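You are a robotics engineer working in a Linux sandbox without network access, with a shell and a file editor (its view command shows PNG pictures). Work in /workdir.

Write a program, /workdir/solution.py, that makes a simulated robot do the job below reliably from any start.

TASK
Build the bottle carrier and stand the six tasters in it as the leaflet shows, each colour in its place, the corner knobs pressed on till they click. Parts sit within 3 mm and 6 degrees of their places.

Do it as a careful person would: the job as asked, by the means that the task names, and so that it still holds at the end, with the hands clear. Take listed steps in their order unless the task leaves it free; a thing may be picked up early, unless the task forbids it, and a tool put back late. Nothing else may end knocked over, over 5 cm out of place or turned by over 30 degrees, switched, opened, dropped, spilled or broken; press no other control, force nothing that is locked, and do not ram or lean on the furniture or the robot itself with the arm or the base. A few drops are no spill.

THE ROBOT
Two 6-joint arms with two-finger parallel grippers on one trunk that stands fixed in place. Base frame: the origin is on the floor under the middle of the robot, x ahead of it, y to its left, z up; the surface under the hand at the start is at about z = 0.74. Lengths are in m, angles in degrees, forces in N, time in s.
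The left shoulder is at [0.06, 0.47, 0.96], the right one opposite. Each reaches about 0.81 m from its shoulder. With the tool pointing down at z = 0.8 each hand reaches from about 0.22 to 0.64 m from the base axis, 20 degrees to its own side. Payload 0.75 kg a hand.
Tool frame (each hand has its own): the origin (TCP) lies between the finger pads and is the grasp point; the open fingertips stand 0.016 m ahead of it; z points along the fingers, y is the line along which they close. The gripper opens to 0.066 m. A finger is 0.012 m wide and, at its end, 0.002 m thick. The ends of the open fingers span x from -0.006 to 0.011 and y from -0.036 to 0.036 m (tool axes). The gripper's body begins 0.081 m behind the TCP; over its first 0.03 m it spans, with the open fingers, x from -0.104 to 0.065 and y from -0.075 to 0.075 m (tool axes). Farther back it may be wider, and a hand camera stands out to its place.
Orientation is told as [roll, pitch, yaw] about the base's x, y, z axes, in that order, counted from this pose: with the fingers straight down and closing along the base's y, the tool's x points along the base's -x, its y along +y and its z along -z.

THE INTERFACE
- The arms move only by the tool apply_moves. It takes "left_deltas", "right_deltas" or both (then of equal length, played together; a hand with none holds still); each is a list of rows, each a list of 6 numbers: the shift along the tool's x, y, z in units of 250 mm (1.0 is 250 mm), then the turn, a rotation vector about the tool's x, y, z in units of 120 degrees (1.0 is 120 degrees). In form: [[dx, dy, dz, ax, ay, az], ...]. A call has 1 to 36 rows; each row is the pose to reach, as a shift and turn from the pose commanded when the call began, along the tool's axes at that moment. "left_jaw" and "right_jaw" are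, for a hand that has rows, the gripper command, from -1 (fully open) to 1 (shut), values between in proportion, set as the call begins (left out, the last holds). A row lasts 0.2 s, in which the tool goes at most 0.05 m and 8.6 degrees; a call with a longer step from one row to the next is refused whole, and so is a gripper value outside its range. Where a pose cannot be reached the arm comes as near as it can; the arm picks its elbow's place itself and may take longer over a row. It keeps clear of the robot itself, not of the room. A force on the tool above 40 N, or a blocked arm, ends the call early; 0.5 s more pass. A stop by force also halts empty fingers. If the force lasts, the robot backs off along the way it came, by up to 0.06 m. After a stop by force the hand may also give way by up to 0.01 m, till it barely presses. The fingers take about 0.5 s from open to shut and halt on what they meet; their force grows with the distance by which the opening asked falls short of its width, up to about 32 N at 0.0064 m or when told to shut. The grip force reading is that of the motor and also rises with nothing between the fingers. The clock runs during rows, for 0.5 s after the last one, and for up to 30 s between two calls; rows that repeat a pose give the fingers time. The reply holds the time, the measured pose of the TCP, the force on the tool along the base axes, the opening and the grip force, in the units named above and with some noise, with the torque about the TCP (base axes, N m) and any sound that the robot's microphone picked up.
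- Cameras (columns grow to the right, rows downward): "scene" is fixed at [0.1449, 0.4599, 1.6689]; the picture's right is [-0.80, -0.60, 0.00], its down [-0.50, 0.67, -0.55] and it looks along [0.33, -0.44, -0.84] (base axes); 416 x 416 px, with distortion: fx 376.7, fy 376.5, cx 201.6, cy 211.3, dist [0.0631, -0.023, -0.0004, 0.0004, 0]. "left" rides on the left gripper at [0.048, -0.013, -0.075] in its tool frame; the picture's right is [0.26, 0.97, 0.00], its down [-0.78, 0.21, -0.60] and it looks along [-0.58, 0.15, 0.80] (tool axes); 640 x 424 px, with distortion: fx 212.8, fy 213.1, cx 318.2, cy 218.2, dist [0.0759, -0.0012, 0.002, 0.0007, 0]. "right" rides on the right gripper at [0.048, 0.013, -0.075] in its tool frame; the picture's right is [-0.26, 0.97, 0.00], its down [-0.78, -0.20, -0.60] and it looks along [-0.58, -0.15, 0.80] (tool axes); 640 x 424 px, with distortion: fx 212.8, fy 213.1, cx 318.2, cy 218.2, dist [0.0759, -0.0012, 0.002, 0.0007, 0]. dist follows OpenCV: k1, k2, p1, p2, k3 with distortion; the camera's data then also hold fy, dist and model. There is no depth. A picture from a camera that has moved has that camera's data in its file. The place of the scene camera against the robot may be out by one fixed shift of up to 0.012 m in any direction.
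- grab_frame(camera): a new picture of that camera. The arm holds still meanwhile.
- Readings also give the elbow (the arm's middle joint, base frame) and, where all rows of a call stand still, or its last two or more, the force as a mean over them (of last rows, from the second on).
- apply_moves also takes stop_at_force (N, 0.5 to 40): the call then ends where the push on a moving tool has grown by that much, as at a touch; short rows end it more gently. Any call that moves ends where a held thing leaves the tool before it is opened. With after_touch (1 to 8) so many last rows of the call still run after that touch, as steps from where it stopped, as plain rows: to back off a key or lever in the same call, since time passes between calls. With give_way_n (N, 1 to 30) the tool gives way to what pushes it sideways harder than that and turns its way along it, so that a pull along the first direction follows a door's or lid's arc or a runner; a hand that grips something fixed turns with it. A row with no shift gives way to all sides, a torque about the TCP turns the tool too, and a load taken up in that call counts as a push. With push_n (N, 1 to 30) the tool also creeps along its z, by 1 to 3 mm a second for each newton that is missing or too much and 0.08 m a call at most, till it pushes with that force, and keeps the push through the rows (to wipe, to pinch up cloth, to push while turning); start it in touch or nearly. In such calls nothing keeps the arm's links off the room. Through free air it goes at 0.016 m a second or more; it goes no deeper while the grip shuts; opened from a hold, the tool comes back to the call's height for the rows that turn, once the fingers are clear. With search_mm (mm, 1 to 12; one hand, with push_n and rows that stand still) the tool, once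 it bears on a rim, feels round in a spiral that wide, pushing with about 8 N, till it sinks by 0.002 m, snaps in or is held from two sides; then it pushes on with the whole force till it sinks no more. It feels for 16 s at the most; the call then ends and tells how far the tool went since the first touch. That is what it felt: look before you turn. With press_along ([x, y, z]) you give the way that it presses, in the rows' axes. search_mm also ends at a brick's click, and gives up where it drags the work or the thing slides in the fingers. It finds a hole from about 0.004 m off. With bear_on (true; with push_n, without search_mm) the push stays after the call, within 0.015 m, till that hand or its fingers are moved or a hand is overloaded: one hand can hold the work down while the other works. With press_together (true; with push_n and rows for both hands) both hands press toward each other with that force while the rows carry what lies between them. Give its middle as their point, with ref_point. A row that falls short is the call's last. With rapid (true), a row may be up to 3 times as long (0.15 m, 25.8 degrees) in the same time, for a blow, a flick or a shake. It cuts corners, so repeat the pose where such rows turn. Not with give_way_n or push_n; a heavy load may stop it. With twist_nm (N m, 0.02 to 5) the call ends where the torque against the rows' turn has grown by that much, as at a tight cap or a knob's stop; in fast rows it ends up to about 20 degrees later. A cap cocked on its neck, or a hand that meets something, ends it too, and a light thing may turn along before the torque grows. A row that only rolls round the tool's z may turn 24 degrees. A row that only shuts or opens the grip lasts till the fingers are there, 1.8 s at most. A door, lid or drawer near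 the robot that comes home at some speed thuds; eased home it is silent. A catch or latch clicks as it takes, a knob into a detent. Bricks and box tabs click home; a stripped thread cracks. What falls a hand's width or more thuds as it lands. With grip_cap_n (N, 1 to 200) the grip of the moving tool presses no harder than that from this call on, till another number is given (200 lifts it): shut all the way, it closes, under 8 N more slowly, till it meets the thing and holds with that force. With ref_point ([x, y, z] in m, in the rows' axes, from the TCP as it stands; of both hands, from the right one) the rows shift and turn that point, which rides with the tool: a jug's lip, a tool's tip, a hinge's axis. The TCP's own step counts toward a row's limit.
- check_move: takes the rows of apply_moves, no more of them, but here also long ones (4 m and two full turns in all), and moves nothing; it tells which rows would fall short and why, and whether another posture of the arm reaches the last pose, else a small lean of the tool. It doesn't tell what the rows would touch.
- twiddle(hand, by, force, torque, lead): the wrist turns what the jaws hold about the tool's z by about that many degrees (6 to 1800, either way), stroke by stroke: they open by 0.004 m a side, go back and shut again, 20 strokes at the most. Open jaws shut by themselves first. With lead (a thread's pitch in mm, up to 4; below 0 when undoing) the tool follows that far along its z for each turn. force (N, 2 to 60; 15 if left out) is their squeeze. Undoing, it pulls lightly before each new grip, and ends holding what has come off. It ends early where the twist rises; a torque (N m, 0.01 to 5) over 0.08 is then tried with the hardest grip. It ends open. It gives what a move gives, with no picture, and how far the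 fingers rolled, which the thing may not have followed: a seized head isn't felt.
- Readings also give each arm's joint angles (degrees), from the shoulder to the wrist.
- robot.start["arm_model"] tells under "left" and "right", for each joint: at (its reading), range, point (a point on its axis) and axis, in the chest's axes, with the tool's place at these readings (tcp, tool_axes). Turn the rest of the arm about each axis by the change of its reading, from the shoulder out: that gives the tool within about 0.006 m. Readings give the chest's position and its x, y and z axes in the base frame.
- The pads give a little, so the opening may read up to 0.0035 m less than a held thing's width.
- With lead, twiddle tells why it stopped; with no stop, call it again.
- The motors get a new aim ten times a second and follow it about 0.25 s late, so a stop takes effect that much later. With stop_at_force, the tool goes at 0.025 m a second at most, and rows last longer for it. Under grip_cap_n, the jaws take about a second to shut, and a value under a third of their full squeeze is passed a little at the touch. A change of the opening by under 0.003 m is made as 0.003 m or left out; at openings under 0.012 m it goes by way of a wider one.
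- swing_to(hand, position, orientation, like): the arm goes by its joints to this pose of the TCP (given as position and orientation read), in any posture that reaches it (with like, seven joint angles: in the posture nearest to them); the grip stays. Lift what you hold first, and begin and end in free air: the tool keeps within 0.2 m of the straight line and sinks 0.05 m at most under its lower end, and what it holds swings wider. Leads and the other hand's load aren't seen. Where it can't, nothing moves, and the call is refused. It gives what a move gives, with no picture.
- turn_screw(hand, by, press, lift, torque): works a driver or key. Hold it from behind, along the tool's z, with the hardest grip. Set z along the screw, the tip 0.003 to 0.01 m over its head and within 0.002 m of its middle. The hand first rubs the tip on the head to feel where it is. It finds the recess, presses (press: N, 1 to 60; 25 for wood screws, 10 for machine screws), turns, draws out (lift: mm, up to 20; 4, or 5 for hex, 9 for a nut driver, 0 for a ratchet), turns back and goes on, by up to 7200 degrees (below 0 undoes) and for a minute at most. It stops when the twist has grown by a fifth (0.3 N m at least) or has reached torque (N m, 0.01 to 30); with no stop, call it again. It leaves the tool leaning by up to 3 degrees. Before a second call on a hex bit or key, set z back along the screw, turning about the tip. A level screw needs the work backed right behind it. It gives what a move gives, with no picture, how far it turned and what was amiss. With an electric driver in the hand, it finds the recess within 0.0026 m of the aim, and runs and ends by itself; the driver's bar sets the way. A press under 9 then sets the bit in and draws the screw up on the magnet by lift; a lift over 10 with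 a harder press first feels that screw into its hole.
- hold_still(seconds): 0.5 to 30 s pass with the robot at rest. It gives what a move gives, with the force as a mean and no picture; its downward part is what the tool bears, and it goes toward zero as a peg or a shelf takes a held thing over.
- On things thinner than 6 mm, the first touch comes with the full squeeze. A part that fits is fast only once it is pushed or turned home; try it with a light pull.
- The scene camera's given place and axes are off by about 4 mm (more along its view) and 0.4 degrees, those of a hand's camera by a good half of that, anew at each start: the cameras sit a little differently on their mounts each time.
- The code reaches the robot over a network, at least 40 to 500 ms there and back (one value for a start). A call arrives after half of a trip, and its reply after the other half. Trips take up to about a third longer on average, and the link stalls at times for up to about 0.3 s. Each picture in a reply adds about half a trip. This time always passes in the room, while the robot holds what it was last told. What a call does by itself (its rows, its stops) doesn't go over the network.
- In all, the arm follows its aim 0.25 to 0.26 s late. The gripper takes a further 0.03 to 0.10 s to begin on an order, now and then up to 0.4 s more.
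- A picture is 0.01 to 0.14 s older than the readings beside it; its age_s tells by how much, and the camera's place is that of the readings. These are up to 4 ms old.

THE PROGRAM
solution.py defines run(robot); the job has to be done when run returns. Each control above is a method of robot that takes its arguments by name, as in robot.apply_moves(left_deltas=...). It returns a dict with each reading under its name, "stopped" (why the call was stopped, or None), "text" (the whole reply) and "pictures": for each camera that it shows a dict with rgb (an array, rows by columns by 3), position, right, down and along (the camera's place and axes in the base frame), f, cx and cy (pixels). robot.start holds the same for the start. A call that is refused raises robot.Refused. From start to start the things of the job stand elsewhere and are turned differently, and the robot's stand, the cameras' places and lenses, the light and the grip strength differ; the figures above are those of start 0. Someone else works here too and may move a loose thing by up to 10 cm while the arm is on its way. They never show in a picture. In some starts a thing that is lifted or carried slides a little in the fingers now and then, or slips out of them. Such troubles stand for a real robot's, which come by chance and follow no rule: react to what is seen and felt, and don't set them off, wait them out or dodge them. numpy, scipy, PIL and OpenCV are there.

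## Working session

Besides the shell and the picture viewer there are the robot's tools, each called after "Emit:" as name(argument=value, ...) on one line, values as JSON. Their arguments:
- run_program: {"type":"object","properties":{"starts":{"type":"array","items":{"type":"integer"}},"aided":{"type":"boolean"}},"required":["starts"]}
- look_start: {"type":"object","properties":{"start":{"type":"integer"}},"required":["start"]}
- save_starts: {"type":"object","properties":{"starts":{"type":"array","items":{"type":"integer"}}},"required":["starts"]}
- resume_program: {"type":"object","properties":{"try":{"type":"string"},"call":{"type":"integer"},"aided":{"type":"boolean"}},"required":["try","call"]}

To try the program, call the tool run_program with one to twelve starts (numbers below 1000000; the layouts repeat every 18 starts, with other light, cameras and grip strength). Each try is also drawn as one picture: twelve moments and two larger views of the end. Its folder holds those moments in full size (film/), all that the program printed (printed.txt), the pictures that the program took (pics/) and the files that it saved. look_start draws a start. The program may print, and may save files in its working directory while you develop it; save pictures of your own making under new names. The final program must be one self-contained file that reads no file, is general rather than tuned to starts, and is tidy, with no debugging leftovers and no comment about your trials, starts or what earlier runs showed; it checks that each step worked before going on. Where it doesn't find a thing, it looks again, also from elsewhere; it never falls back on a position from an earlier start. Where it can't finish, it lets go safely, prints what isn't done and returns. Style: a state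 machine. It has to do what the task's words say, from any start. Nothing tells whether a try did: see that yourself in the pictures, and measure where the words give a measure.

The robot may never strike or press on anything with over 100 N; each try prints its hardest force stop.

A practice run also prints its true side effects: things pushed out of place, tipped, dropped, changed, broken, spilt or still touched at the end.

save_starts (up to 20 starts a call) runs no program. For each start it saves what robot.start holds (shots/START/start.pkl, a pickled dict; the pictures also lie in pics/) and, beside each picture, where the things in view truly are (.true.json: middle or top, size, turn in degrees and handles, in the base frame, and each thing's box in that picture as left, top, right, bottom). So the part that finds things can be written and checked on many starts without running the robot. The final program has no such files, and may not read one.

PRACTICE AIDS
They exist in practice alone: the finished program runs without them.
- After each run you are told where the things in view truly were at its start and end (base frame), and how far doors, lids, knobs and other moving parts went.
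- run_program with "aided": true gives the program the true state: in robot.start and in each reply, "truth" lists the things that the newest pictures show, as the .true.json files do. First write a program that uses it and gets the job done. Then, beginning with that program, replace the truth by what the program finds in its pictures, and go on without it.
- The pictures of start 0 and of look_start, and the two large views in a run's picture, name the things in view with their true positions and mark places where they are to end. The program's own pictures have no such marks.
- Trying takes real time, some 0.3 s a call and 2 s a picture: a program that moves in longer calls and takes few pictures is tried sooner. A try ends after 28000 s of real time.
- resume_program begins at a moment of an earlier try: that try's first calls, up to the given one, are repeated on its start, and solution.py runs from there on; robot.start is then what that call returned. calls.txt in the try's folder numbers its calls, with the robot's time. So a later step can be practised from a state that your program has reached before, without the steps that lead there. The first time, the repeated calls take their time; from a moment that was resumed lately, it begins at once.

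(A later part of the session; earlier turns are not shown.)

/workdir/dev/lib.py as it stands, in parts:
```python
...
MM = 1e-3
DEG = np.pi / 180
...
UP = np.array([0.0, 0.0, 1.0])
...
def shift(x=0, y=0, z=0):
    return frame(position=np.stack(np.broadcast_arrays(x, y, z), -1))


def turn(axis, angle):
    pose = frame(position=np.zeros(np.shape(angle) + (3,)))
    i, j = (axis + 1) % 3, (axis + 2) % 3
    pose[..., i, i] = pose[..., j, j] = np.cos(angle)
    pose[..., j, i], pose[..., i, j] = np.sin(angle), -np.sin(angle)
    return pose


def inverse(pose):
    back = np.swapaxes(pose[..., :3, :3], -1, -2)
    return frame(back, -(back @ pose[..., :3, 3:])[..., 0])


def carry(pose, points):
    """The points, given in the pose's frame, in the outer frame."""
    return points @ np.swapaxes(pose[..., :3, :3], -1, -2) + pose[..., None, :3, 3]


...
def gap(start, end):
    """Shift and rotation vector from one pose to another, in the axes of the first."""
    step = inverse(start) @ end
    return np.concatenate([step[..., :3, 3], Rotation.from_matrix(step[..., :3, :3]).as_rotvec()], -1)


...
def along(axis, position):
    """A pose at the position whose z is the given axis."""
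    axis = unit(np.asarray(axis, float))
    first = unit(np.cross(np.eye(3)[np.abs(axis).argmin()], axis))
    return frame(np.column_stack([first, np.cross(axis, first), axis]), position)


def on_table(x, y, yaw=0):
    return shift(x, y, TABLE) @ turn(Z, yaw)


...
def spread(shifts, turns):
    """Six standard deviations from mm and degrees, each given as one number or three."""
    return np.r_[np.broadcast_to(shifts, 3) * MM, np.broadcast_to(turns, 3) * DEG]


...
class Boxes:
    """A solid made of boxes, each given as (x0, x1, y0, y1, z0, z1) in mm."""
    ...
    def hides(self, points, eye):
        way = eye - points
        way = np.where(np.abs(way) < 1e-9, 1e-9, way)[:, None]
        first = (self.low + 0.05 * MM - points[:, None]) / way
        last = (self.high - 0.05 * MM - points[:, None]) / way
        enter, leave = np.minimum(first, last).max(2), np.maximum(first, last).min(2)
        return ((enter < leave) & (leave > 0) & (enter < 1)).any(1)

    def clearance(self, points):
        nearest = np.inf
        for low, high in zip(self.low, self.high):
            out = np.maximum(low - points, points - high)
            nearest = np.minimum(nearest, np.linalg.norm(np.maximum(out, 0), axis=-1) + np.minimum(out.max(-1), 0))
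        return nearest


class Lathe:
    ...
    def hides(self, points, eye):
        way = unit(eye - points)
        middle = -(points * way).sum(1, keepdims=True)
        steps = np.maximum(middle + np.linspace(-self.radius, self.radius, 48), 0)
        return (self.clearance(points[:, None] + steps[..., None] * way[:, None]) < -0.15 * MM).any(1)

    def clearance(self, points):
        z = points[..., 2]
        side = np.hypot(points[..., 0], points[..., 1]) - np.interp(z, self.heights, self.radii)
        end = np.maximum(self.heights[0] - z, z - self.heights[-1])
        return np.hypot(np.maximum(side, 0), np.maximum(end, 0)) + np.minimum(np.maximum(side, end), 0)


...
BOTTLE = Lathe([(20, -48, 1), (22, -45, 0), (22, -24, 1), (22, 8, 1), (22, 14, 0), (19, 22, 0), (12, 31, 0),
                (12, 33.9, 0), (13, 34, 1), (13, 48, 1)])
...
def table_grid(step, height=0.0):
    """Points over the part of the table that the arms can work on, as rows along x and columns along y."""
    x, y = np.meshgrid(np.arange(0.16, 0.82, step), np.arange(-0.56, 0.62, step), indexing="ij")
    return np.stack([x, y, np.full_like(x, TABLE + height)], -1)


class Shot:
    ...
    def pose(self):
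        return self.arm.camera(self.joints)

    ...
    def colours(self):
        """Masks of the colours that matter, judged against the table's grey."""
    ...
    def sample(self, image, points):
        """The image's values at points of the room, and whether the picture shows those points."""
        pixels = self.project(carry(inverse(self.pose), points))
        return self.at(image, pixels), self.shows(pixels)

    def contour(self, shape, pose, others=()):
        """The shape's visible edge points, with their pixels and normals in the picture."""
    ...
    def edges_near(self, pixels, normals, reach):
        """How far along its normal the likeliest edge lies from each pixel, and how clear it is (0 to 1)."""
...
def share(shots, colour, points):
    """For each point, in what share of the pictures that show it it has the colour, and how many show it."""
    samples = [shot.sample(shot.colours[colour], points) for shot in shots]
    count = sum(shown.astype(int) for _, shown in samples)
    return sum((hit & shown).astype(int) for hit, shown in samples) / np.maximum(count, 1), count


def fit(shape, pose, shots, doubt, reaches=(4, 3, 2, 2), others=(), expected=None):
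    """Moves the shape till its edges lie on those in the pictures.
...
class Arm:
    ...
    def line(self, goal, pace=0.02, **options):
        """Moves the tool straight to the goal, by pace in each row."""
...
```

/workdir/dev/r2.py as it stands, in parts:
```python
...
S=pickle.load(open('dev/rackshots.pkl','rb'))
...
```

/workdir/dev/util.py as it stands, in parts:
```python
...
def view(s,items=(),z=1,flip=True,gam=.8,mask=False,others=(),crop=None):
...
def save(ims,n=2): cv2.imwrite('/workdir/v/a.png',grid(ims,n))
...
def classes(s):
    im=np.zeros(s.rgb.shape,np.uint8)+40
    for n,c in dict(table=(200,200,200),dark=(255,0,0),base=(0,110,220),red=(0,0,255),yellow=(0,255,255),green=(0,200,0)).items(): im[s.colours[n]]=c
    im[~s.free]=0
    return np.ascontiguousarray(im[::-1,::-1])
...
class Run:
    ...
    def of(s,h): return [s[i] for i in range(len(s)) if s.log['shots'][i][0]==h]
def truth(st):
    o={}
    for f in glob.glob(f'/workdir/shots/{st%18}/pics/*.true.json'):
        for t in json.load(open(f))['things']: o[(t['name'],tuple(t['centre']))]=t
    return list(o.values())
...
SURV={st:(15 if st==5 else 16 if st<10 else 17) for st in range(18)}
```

View /workdir/v/a.png

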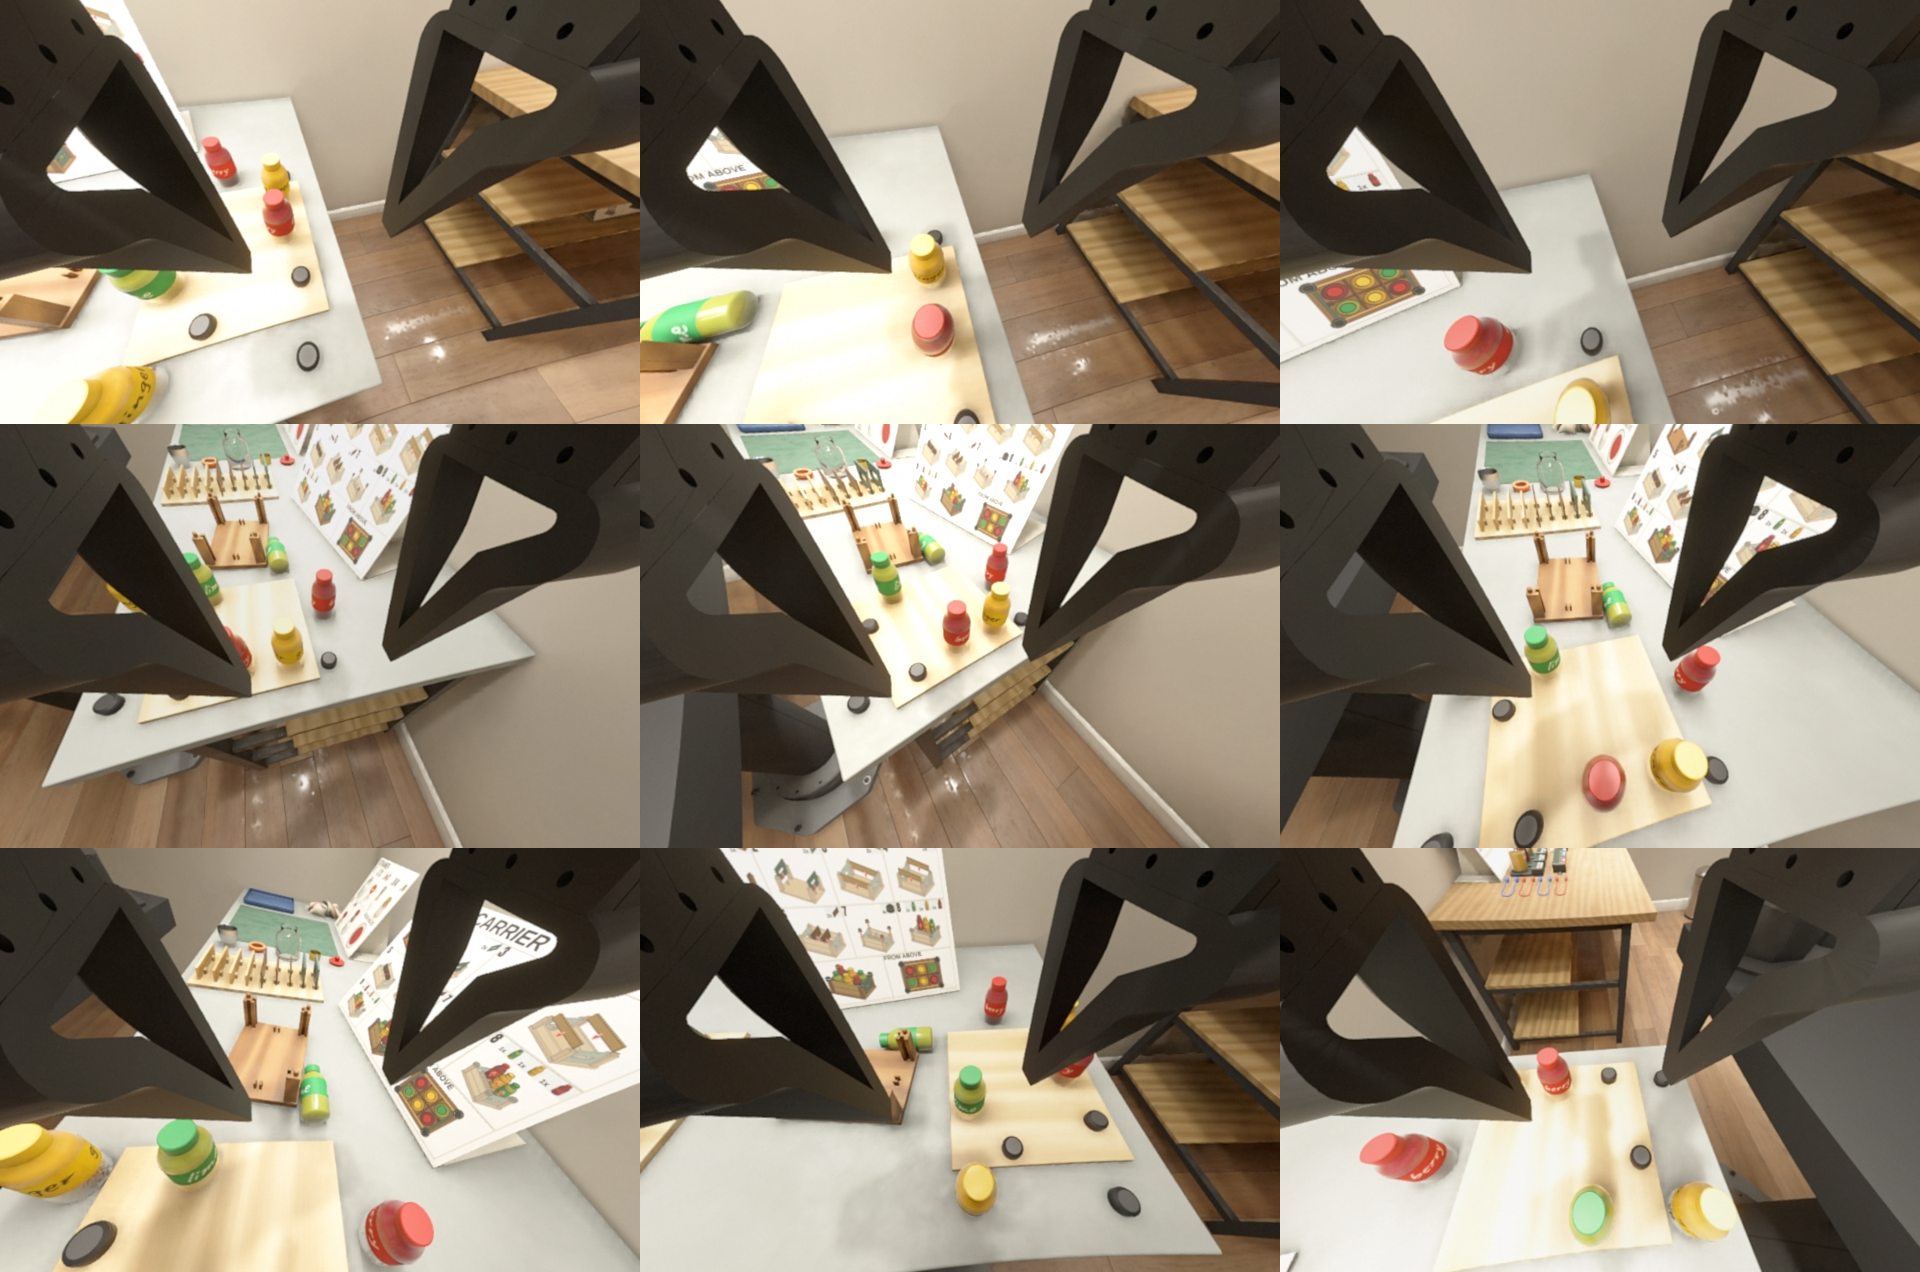

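```bash
cd /workdir && cat > dev/b1.py <<'E'
from util import *
def vivid(s): c=s.colours; return c['red']|c['yellow']|c['green']
def bottle_guesses(shots,count=6):
    step=6*MM
    grid=np.stack([table_grid(step,h) for h in np.arange(0,.115,step)],2)
    for s in shots: s.colours['vivid']=vivid(s)
    sh,n=share(shots,'vivid',grid)
    ev=((sh*n+.3)/(n+1))**2
    axes=[UP]+[turn(Z,y)[:3,:3]@[np.cos(p),0,np.sin(p)] for y in np.arange(0,360,15)*DEG for p in (0,20*DEG,-15*DEG)]
    ang=np.arange(6)*np.pi/3
    ring=lambda r,zs:[(r*np.cos(a),r*np.sin(a),z) for a in ang for z in zs]
    core=np.array(ring(15,(-30,-15,0,14))+ring(7,(28,42)))*MM; shell=np.array(ring(30,(-25,5))+ring(22,(42,))+ring(8,(-55,57)))*MM
    out=[]
    for k in range(count):
        cen=grid[(ndimage.uniform_filter(ev,3)>=.8*ndimage.uniform_filter(ev,3).max())]
        best=(-9,)
        for ax in axes:
            R=along(ax,[0,0,0])
            f=lambda pts:ndimage.map_coordinates(ev,((cen[:,None]+carry(R,pts)-grid[0,0,0])/step).transpose(2,0,1),order=1).mean(1)
            m=f(core)-.6*f(shell)
            if m.max()>best[0]: best=m.max(),along(ax,cen[m.argmax()])
        out.append(best); ev[BOTTLE.clearance(carry(inverse(best[1]),grid))<6*MM]=0
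    return out
if __name__=='__main__':
  for st in map(int,sys.argv[1:]):
    R=Run(SURV[st],st); S=R.of('right'); T=[t for t in truth(st) if 'bottle' in t['name']]
    off=np.r_[np.array(R.log['spots'][0][:2])-[t for t in truth(st) if 'base' in t['name']][0]['centre'][:2],0]
    t0=time.time(); G=bottle_guesses(S,7); o=f'{st} {time.time()-t0:.1f}s'
    for m,p in G:
        d=[np.linalg.norm(p[:3,3]-off-t['centre']) for t in T]; o+=f' | {m:.2f} {min(d)*1e3:.0f} z{p[2,2]:.1f}'
    print(o)
E
python dev/b1.py 0 1 2 3 4 5 6 7 8 9 10 11 13 14 15 16 17
```

```text
0 2.0s | 0.69 6 z1.0 | 0.58 9 z1.0 | 0.55 16 z1.0 | 0.54 5 z1.0 | 0.48 4 z1.0 | 0.32 849 z-0.3 | 0.25 18 z1.0
1 1.8s | 0.67 4 z1.0 | 0.60 2 z1.0 | 0.58 9 z1.0 | 0.56 5 z1.0 | 0.51 9 z1.0 | 0.36 647 z0.0 | 0.34 14 z0.0
2 2.4s | 0.64 7 z1.0 | 0.62 6 z1.0 | 0.60 121 z1.0 | 0.59 1 z1.0 | 0.55 3 z1.0 | 0.51 810 z0.3 | 0.50 9 z1.0
3 1.4s | 0.74 7 z1.0 | 0.58 9 z1.0 | 0.42 10 z1.0 | 0.42 10 z1.0 | 0.36 21 z-0.3 | 0.40 547 z0.0 | 0.32 16 z1.0
4 2.1s | 0.70 7 z0.0 | 0.63 6 z1.0 | 0.61 3 z1.0 | 0.61 6 z1.0 | 0.54 11 z1.0 | 0.53 5 z1.0 | 0.34 667 z0.0
5 2.1s | 0.69 3 z1.0 | 0.66 7 z1.0 | 0.65 7 z1.0 | 0.55 10 z1.0 | 0.47 746 z-0.3 | 0.46 658 z0.0 | 0.45 4 z1.0
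6 1.6s | 0.63 9 z1.0 | 0.57 3 z1.0 | 0.47 6 z1.0 | 0.47 10 z1.0 | 0.46 17 z1.0 | 0.43 11 z1.0 | 0.33 735 z0.0
7 2.4s | 0.65 7 z1.0 | 0.64 6 z1.0 | 0.62 4 z1.0 | 0.60 11 z1.0 | 0.51 12 z1.0 | 0.49 767 z0.0 | 0.48 9 z1.0
8 1.8s | 0.58 7 z1.0 | 0.58 8 z1.0 | 0.48 8 z1.0 | 0.47 646 z0.0 | 0.50 10 z0.0 | 0.45 5 z1.0 | 0.35 630 z-0.3
9 1.3s | 0.66 3 z1.0 | 0.54 7 z1.0 | 0.49 9 z1.0 | 0.47 3 z1.0 | 0.31 26 z0.0 | 0.25 52 z0.0 | 0.21 63 z1.0
10 1.9s | 0.64 7 z1.0 | 0.58 8 z1.0 | 0.58 6 z1.0 | 0.58 14 z1.0 | 0.52 18 z1.0 | 0.40 843 z0.3 | 0.45 5 z1.0
11 1.9s | 0.67 7 z1.0 | 0.67 8 z1.0 | 0.59 17 z1.0 | 0.56 4 z1.0 | 0.50 8 z1.0 | 0.50 10 z1.0 | 0.40 809 z0.3
13 1.8s | 0.64 11 z1.0 | 0.62 6 z1.0 | 0.59 11 z0.3 | 0.52 7 z1.0 | 0.47 633 z0.0 | 0.23 664 z0.3 | 0.34 15 z1.0
14 1.9s | 0.62 7 z0.0 | 0.58 9 z0.0 | 0.54 7 z1.0 | 0.49 12 z-0.3 | 0.43 10 z1.0 | 0.37 826 z0.0 | 0.36 716 z-0.3
15 1.9s | 0.65 9 z1.0 | 0.63 2 z1.0 | 0.62 6 z1.0 | 0.52 813 z0.3 | 0.47 6 z1.0 | 0.37 10 z1.0 | 0.33 632 z0.0
16 1.9s | 0.65 7 z1.0 | 0.63 4 z1.0 | 0.62 5 z1.0 | 0.59 7 z1.0 | 0.58 10 z1.0 | 0.41 784 z0.3 | 0.45 11 z1.0
17 2.1s | 0.68 3 z1.0 | 0.62 11 z1.0 | 0.61 11 z1.0 | 0.56 10 z-0.3 | 0.55 2 z1.0 | 0.50 9 z1.0 | 0.37 29 z0.3
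```

```bash
cd /workdir && cat > dev/s3.py <<'E'
from util import *
st=int(sys.argv[1]); R=Run(SURV[st],st); S=R.of('right'); I=list(map(int,sys.argv[2:]))
save([view(S[i]) for i in I]+[classes(S[i]) for i in I],len(I))
E
python dev/s3.py 9 0 5 7
```

```text
(no output)
```

View /workdir/v/a.png

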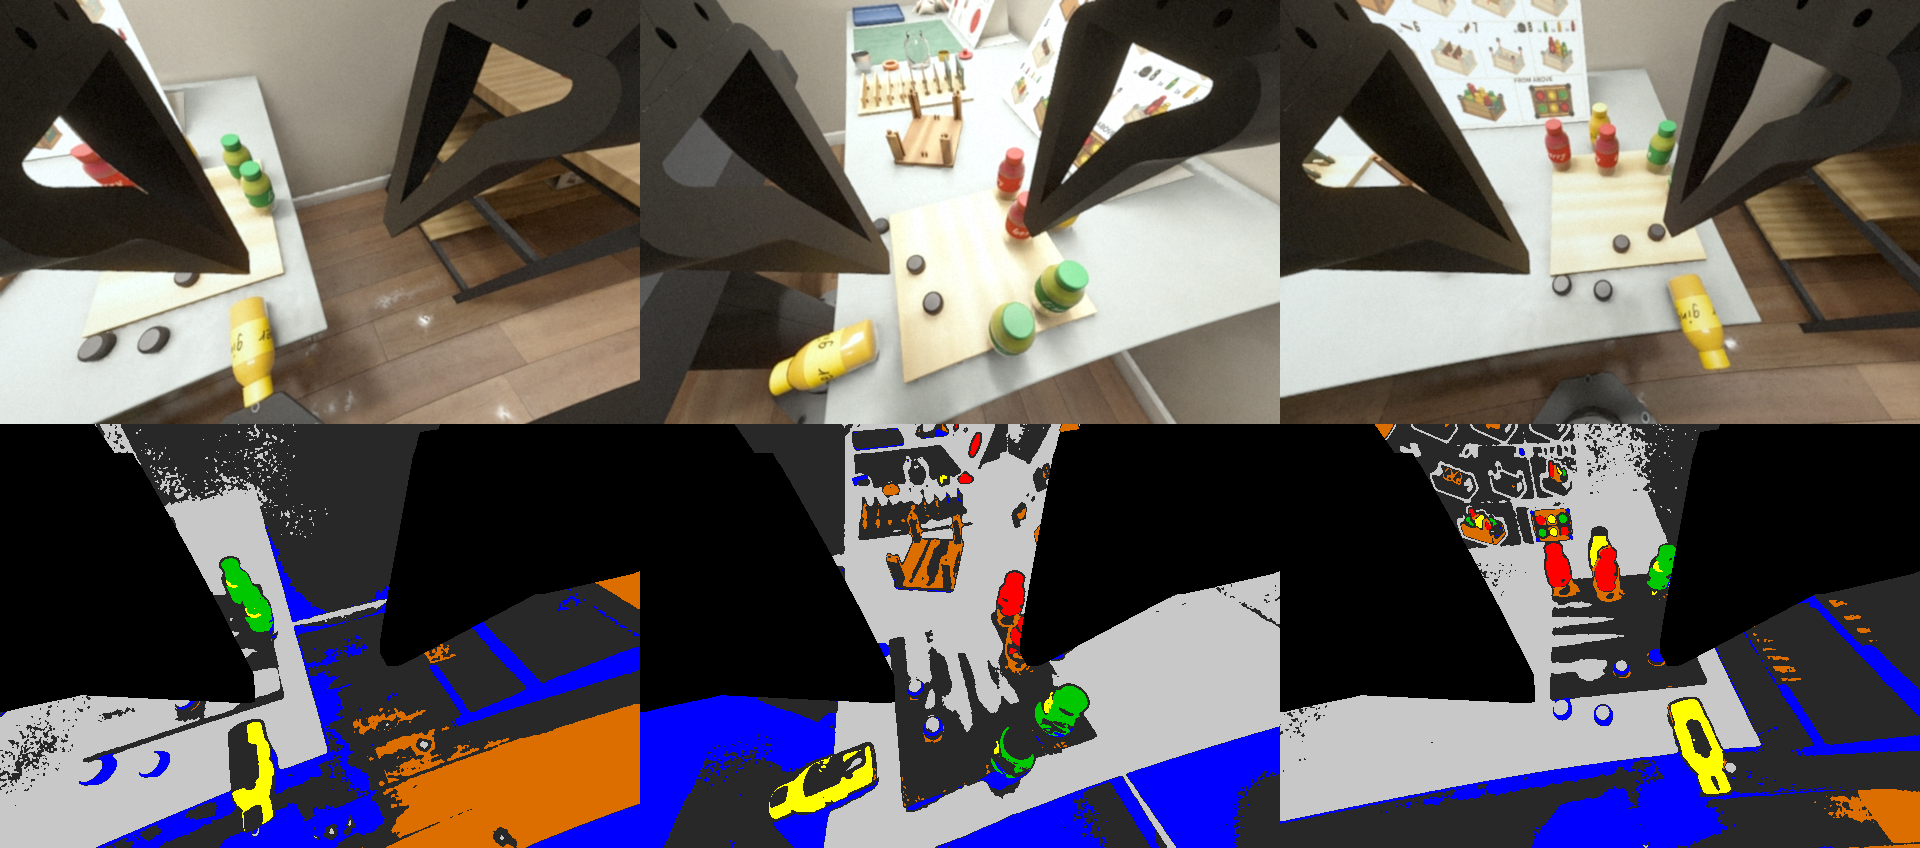

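```bash
cd /workdir && cat > dev/b2.py <<'E'
from util import *
def hsv(s):
    rgb=cv2.GaussianBlur(s.rgb.astype(np.float32),(0,0),.7)+1
    seen,shown=s.sample(rgb,table_grid(.01)); grey=seen[shown&(seen.min(-1)>.8*seen.max(-1))&(seen.max(-1)>100)]
    white=np.median(grey,axis=0) if len(grey)>40 else np.full(3,190)
    return cv2.cvtColor(rgb/white.astype(np.float32),cv2.COLOR_RGB2HSV)
D={k:[] for k in('berry','ginger','lime','bg','base')}
for st in range(18):
    if st==12: continue
    R=Run(SURV[st],st); S=R.of('right'); T=[t for t in truth(st) if 'bottle' in t['name']]; B=on_table(*R.log['spots'][0])
    off=np.r_[np.array(R.log['spots'][0][:2])-[t for t in truth(st) if 'base' in t['name']][0]['centre'][:2],0]
    P=[(t['name'].split()[0],shift(*(t['centre']+off)),t['centre'][2]>.785) for t in T]
    for s in S[:9]:
        H=hsv(s); eye=s.pose[:3,3]
        vis=lambda pts,me:~np.any([BOTTLE.hides(carry(inverse(p),pts),carry(inverse(p),eye[None])[0]) for n,p,u in P if p is not me],0)
        for n,p,u in P:
            pts=carry(p,np.array([(a*(.4 if z>20 else 1),b*(.4 if z>20 else 1),z) for a in(-12,0,12) for b in(-12,0,12) for z in(-25,-10,5,20,40)])*MM) if u else p[None,:3,3]
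            v,ok=s.sample(H,pts); D[n].append(v[ok&vis(pts,p)])
        c=np.mean([p[:3,3] for n,p,u in P],0); pts=np.c_[c[:2]+np.random.uniform(-.09,.09,(80,2)),np.full(80,.75)]
        far=np.all([np.linalg.norm(pts[:,:2]-p[:2,3],axis=1)>(.03 if u else .06) for n,p,u in P],0)
        v,ok=s.sample(H,pts); D['bg'].append(v[ok&far&vis(pts,None)])
        pts=carry(B,np.c_[np.random.uniform(-.055,.055,(30,2)),np.full(30,.014)]); v,ok=s.sample(H,pts); D['base'].append(v[ok&vis(pts,None)])
ims=[]
for k,v in D.items():
    v=np.vstack(v); h=(v[:,0]+30)%360; im=np.histogram2d(v[:,1],h,bins=(70,150),range=((0,1),(0,200)))[0]
    im=cv2.applyColorMap(cv2.resize((np.log1p(im)/np.log1p(im.max())*255).astype(np.uint8)[::-1],(600,280),interpolation=0),cv2.COLORMAP_INFERNO)
    for x in range(-20,170,20): cv2.putText(im,str(x),((x+30)*3-6,12),0,.35,(255,255,255)); cv2.line(im,((x+30)*3,14),((x+30)*3,280),(90,90,90))
    for y in range(1,5): cv2.line(im,(0,y*56),(600,y*56),(90,90,90))
    cv2.putText(im,k,(500,270),0,.6,(255,255,255)); ims.append(im)
save(ims,2)
E
python dev/b2.py
```

```text
(no output)
```

View /workdir/v/a.png

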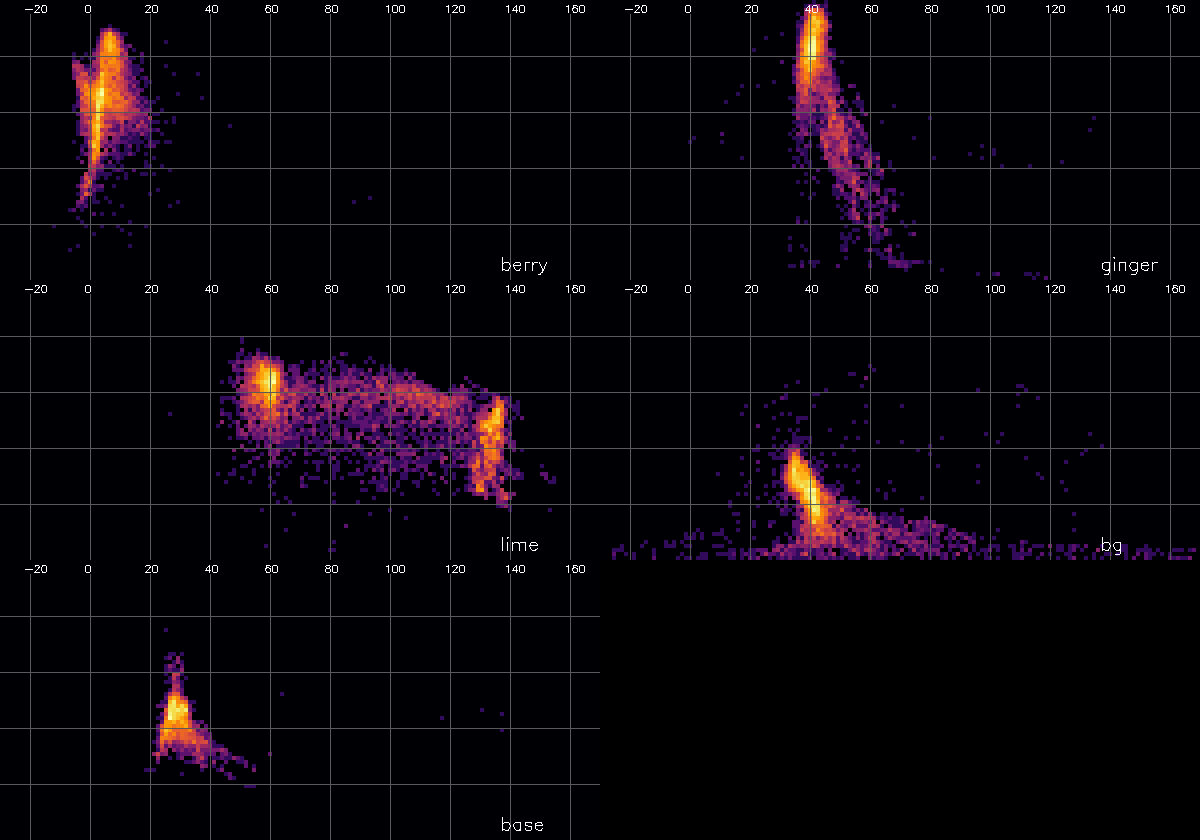

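```bash
cd /workdir && cat > dev/o1.py <<'E'
from util import *
def ortho(S,step=.002,h=0):
    g=table_grid(step,h); g=g+[.06,0,0]; V=[]
    for s in S:
        v,ok=s.sample(s.rgb,g); v=v.astype(np.float32); v[~ok]=np.nan; V.append(v)
    import warnings; warnings.simplefilter('ignore')
    im=np.nan_to_num(np.nanmedian(V,0)).astype(np.uint8)[::-1,::-1,::-1].copy()
    for x in np.arange(.3,.86,.1): r=int((g[-1,0,0]-x)/step); cv2.line(im,(0,r),(12,r),(255,0,0)); cv2.putText(im,f'{x:.1f}',(14,r+4),0,.35,(255,0,0)); im[r,::6]=(255,0,0)
    for y in np.arange(-.5,.61,.1): c=int((g[0,-1,1]-y)/step); im[::6,c]=(255,0,0); cv2.putText(im,f'{y:.1f}',(c,10),0,.35,(255,0,0))
    return im
if __name__=='__main__':
    ims=[]
    for st in map(int,sys.argv[1:]):
        R=Run(SURV[st],st); im=ortho(R.of('left')+R.of('right')); cv2.putText(im,str(st),(40,40),0,.8,(0,0,255),2); ims.append(im)
    save(ims,3)
E
python dev/o1.py 0 1 3 7 8 9 11 13 14 15 16 17
```

```text
(no output)
```

View /workdir/v/a.png

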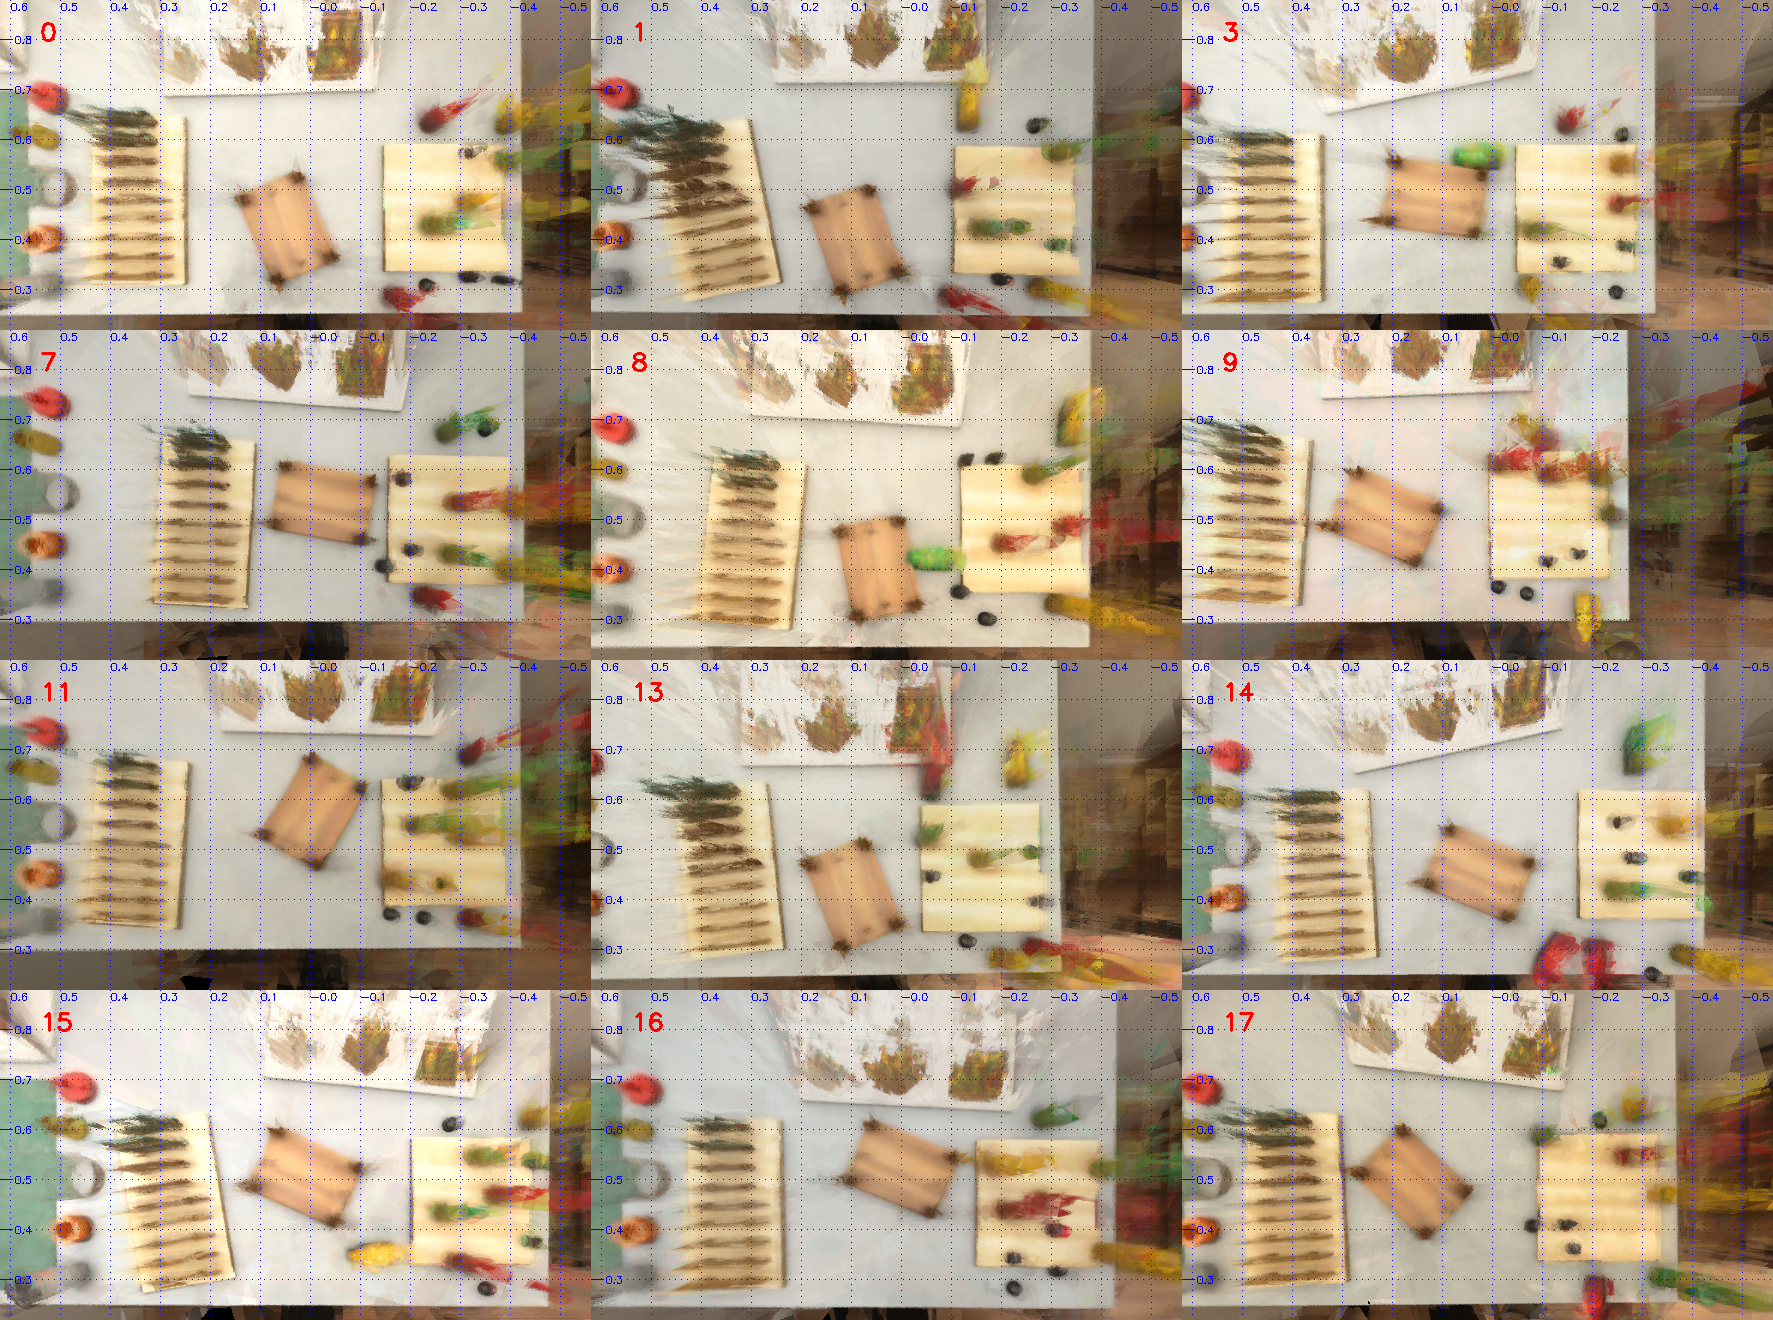

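```bash
cd /workdir && cat dev/r2.py | head -20; cat > dev/m1.py <<'E'
from util import *
def tune(make,p0,pose,S,doubt,steps,others=(),rounds=2,reach=(4,3,2)):
    p=np.array(p0,float)
    def sc(p,pose):
        f=fit(make(p),pose,S,doubt,reach,others); f=fit(make(p),f.pose,S,doubt,(2,),others)
        e=[]
        for s in S:
            _,px,n=s.contour(make(p),f.pose,others)
            if len(px): o,c=s.edges_near(px,n,3); e.append(c*np.exp(-.5*(o/.7)**2))
        return np.concatenate(e).mean(),f.pose
    best,pose=sc(p,pose)
    for r in range(rounds):
        for i,st in enumerate(steps):
            for d in (st,-st):
                while st:
                    q=p.copy(); q[i]+=d/2**r; s,po=sc(q,pose)
                    if s<=best: break
                    best,p,pose=s,q,po
    return p,pose,best
if __name__=='__main__':
  for st,(x,y),(lx,ly,lyaw) in ((3,(.462,-.165),(.70,.125,13)),(17,(.465,-.19),(.708,.09,-7))):
    R=Run(SURV[st],st); S=R.of('right'); L=R.of('left')
    mk=lambda p:Boxes([(-p[0]/2,p[0]/2,-p[1]/2,p[1]/2,0,p[2])])
    p,pose,s=tune(mk,[245,240,10],fit(mk([245,240,10]),on_table(x,y),S,spread((20,20,.5),(.1,.1,3)),(12,8,5)).pose,S[:9],spread((20,20,.5),(.1,.1,3)),[2,2,1]); print('tray',p,gap(on_table(x,y),pose)*U,s)
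    mk=lambda p:Boxes([(0,p[2],-p[0]/2,p[0]/2,0,p[1])])
    pose=on_table(lx,ly,lyaw*DEG)@turn(Y,14*DEG); V=L[:6]+S[3:8]
    p,pose,s=tune(mk,[425,300,1],fit(mk([425,300,1]),pose,V,spread((20,20,1),(.1,5,3)),(16,12,8,5)).pose,V,spread((20,20,1),(.1,5,3)),[3,4,0]); print('leaf',p,gap(on_table(lx,ly,lyaw*DEG),pose)*U,s)
  save([view(s,[(mk(p),pose)]) for s in V[3:9]],3)
E
time python dev/m1.py
```

```text
from util import *
S=pickle.load(open('dev/rackshots.pkl','rb'))
kinds=[(151,6,30)]*4+[(153,4,44)]+[(100,4,44)]*2+[(98,6,60)]*2
RACK=Boxes([(-l/2,l/2,(k-4)*36-t/2,(k-4)*36+t/2,10,10+h) for k,(l,t,h) in enumerate(kinds)])
O=on_table(.476,.3365,-np.pi/2)
F=[]
for s in S[:13]:
    c=search(RACK,O,[s],{0:span(.006,.0015),1:span(.006,.001)}); f=best_of(fit(RACK,p,[s],spread(3,1),(3,2,2)) for p in c); F.append(f); print(round(f.score,2),f.count,gap(O,f.pose)*U)
def face(s,P,w=.09,h0=-.005,h1=.075):
    x,z=np.meshgrid(np.arange(-w,w,.0003),np.arange(h1,h0,-.0003)); G=np.stack([x,0*x,z],-1)
    uv=s.project(carry(inverse(s.pose)@P,G)).astype(np.float32); im=cv2.remap(np.ascontiguousarray(s.rgb[...,::-1]),uv,None,cv2.INTER_CUBIC); im=(255*(im/255.)**.7).astype(np.uint8)
    for v in np.arange(-w,w,.01): k=int(round((v+w)/.0003)); im[::3,k]=(0,255,0) if abs(v)<1e-6 else (255,200,0)
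    for v in np.arange(0,h1,.01): k=int(round((h1-v)/.0003)); im[k,::3]=(255,200,0)
    return im
ims=[]
for k,t in((0,6),(3,6),(4,4),(5,4),(7,6)):
    def merit(i):
        e=(inverse(F[i].pose)@S[i].pose)[:3,3]-[0,(k-4)*.036,.03]; pts=carry(F[i].pose,np.array([[x,(k-4)*.036,.02] for x in(-.06,-.03,0,.03,.06)]))
        return S[i].sample(S[i].free,pts)[1].mean()**3*abs(e[1])/np.linalg.norm(e)**2*(abs(e[1])/e[2]<.8)*(F[i].score>.5)
    for i in sorted(range(13),key=merit)[-2:]:
tray [249. 239.  12.] [-1.3   0.6  -2.31  0.12 -0.49  0.05] 0.8020854191629928
leaf [413. 300.   1.] [-11.27   7.19   6.69   0.21  29.99  -1.4 ] 0.837356429295959
tray [249. 246.  14.] [ -2.67 -14.95  -4.05  -0.12  -0.32   0.56] 0.6576744124352265
leaf [435.5 332.    1. ] [-1.62 -9.46 -1.79 -1.26 13.72 -1.26] 0.5053829927454085
real	0m10.745s
user	0m10.652s
sys	0m0.103s
```

View /workdir/v/a.png

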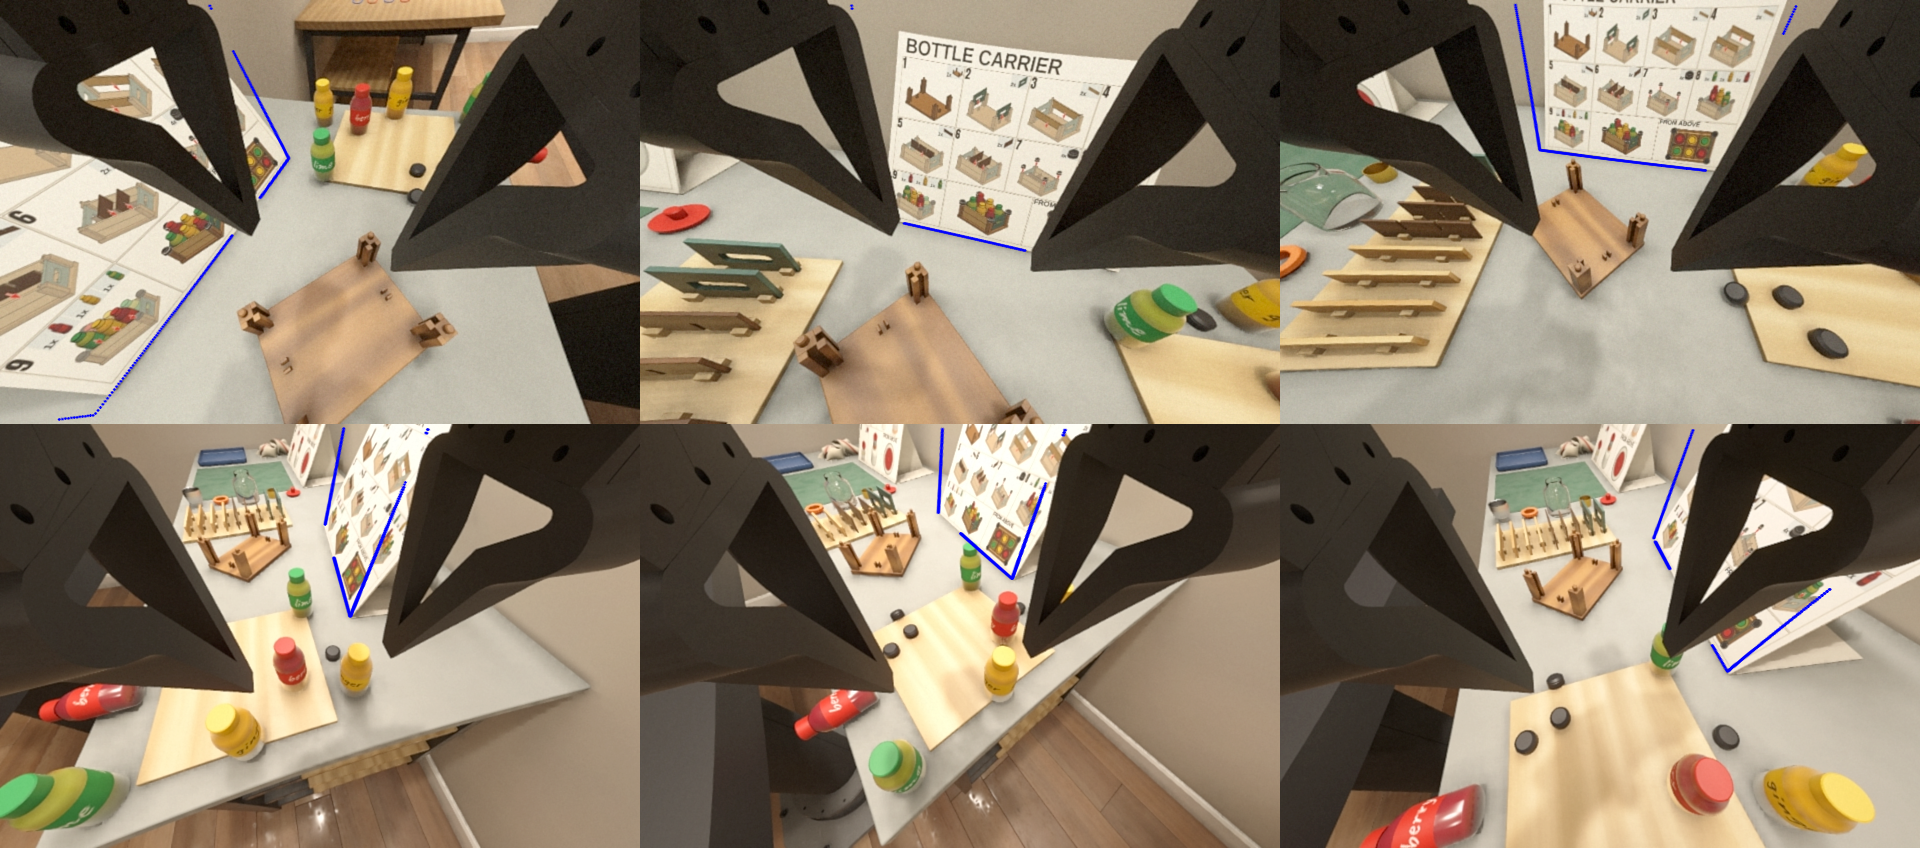

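```bash
cd /workdir && cat > dev/m2.py <<'E'
from m1 import *
for st,(x,y),(lx,ly,lyaw) in ((3,(.462,-.165),(.69,.13,12)),(17,(.465,-.2),(.708,.085,-8)),(0,(.465,-.265),(.692,.085,2))):
    R=Run(SURV[st],st); S=R.of('right'); L=R.of('left')
    mk=lambda p:Boxes([(-p[0]/2,p[0]/2,-p[1]/2,p[1]/2,0,p[2])])
    p,pose,s=tune(mk,[249,240,10],fit(mk([249,240,10]),on_table(x,y),S,spread((20,20,.5),(.1,.1,3)),(12,8,5)).pose,S[:9],spread((20,20,.5),(.1,.1,3)),[2,2,1]); print('tray',p,gap(on_table(x,y),pose)*U,s)
    mk=lambda p:Boxes([(0,p[2],-p[0]/2,p[0]/2,0,p[1])])
    pose=on_table(lx,ly,lyaw*DEG)@turn(Y,30*DEG); V=L[:6]+S[3:8]
    p,pose,s=tune(mk,[413,380,1],fit(mk([413,380,1]),pose,V,spread((20,20,1),(.1,5,3)),(16,12,8,5)).pose,V,spread((20,20,1),(.1,5,3)),[3,8,0]); print('leaf',p,gap(on_table(lx,ly,lyaw*DEG),pose)*U,s)
    kinds=[(151,6,30)]*4+[(153,4,44)]+[(100,4,44)]*2+[(98,6,60)]*2
    bs=[(-l/2,l/2,(k-4)*36-t/2,(k-4)*36+t/2,10,10+h) for k,(l,t,h) in enumerate(kinds)]
    t=[t for t in truth(st) if 'long' in t['name']][0]; off=np.array(R.log['spots'][0][:2])-[t for t in truth(st) if 'base' in t['name']][0]['centre'][:2]
    O=on_table(*(t['centre'][:2]+off),t['yaw']*DEG if 'yaw' in t else -np.pi/2)
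    mk2=lambda p:Boxes(bs+[(-p[0],p[0],-p[1],p[2],0,10)])
    p2,pose2,s=tune(mk2,[92,165,165],O,L[:6],spread((5,5,.5),(.2,.2,2)),[2,2,2]); print('rack',p2,gap(O,pose2)*U,s)
print(t)
save([view(s,[(mk(p),pose),(mk2(p2),pose2)]) for s in V[:6]],3)
E
time python dev/m2.py
```

```text
tray [249.  239.   11.5] [-1.31  0.58 -1.85  0.13 -0.5   0.06] 0.802137116478122
leaf [411.5 396.    1. ] [-3.95  1.42  1.71  0.16 29.86 -0.11] 0.7575443596121209
rack [ 95. 165. 164.] [-0.86 -0.78 -1.4   0.38 -0.17  0.03] 0.7902672104302331
tray [249. 239.  12.] [-2.71 -8.57 -1.93 -0.01 -0.37  0.55] 0.8086421670558609
leaf [413. 380.   1.] [ -6.84 -14.07   6.01  -0.33  29.99   0.81] 0.9081802100282536
rack [ 94. 165. 164.] [ 0.2  -2.13 -0.93  0.02  0.05  0.82] 0.8457574411555249
tray [249.  239.   12.5] [-3.13  2.46 -3.04 -0.09 -0.38  0.31] 0.8028068377108106
leaf [410. 380.   1.] [-2.63  1.44 -1.4   0.57 30.13  1.38] 0.7293395898663311
rack [ 95. 164. 164.] [ 0.25 -2.12 -1.06  0.08 -0.4   0.15] 0.8667532617057838
{'name': 'long divider', 'centre': [0.476, 0.337, 0.772], 'size': [0.153, 0.004, 0.044], 'yaw': -90.0, 'tilt': 0, 'foot_top_z': [0.75, 0.794], 'box': [345, 193, 383, 214]}
real	0m48.400s
user	0m47.925s
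sys	0m0.075s
```

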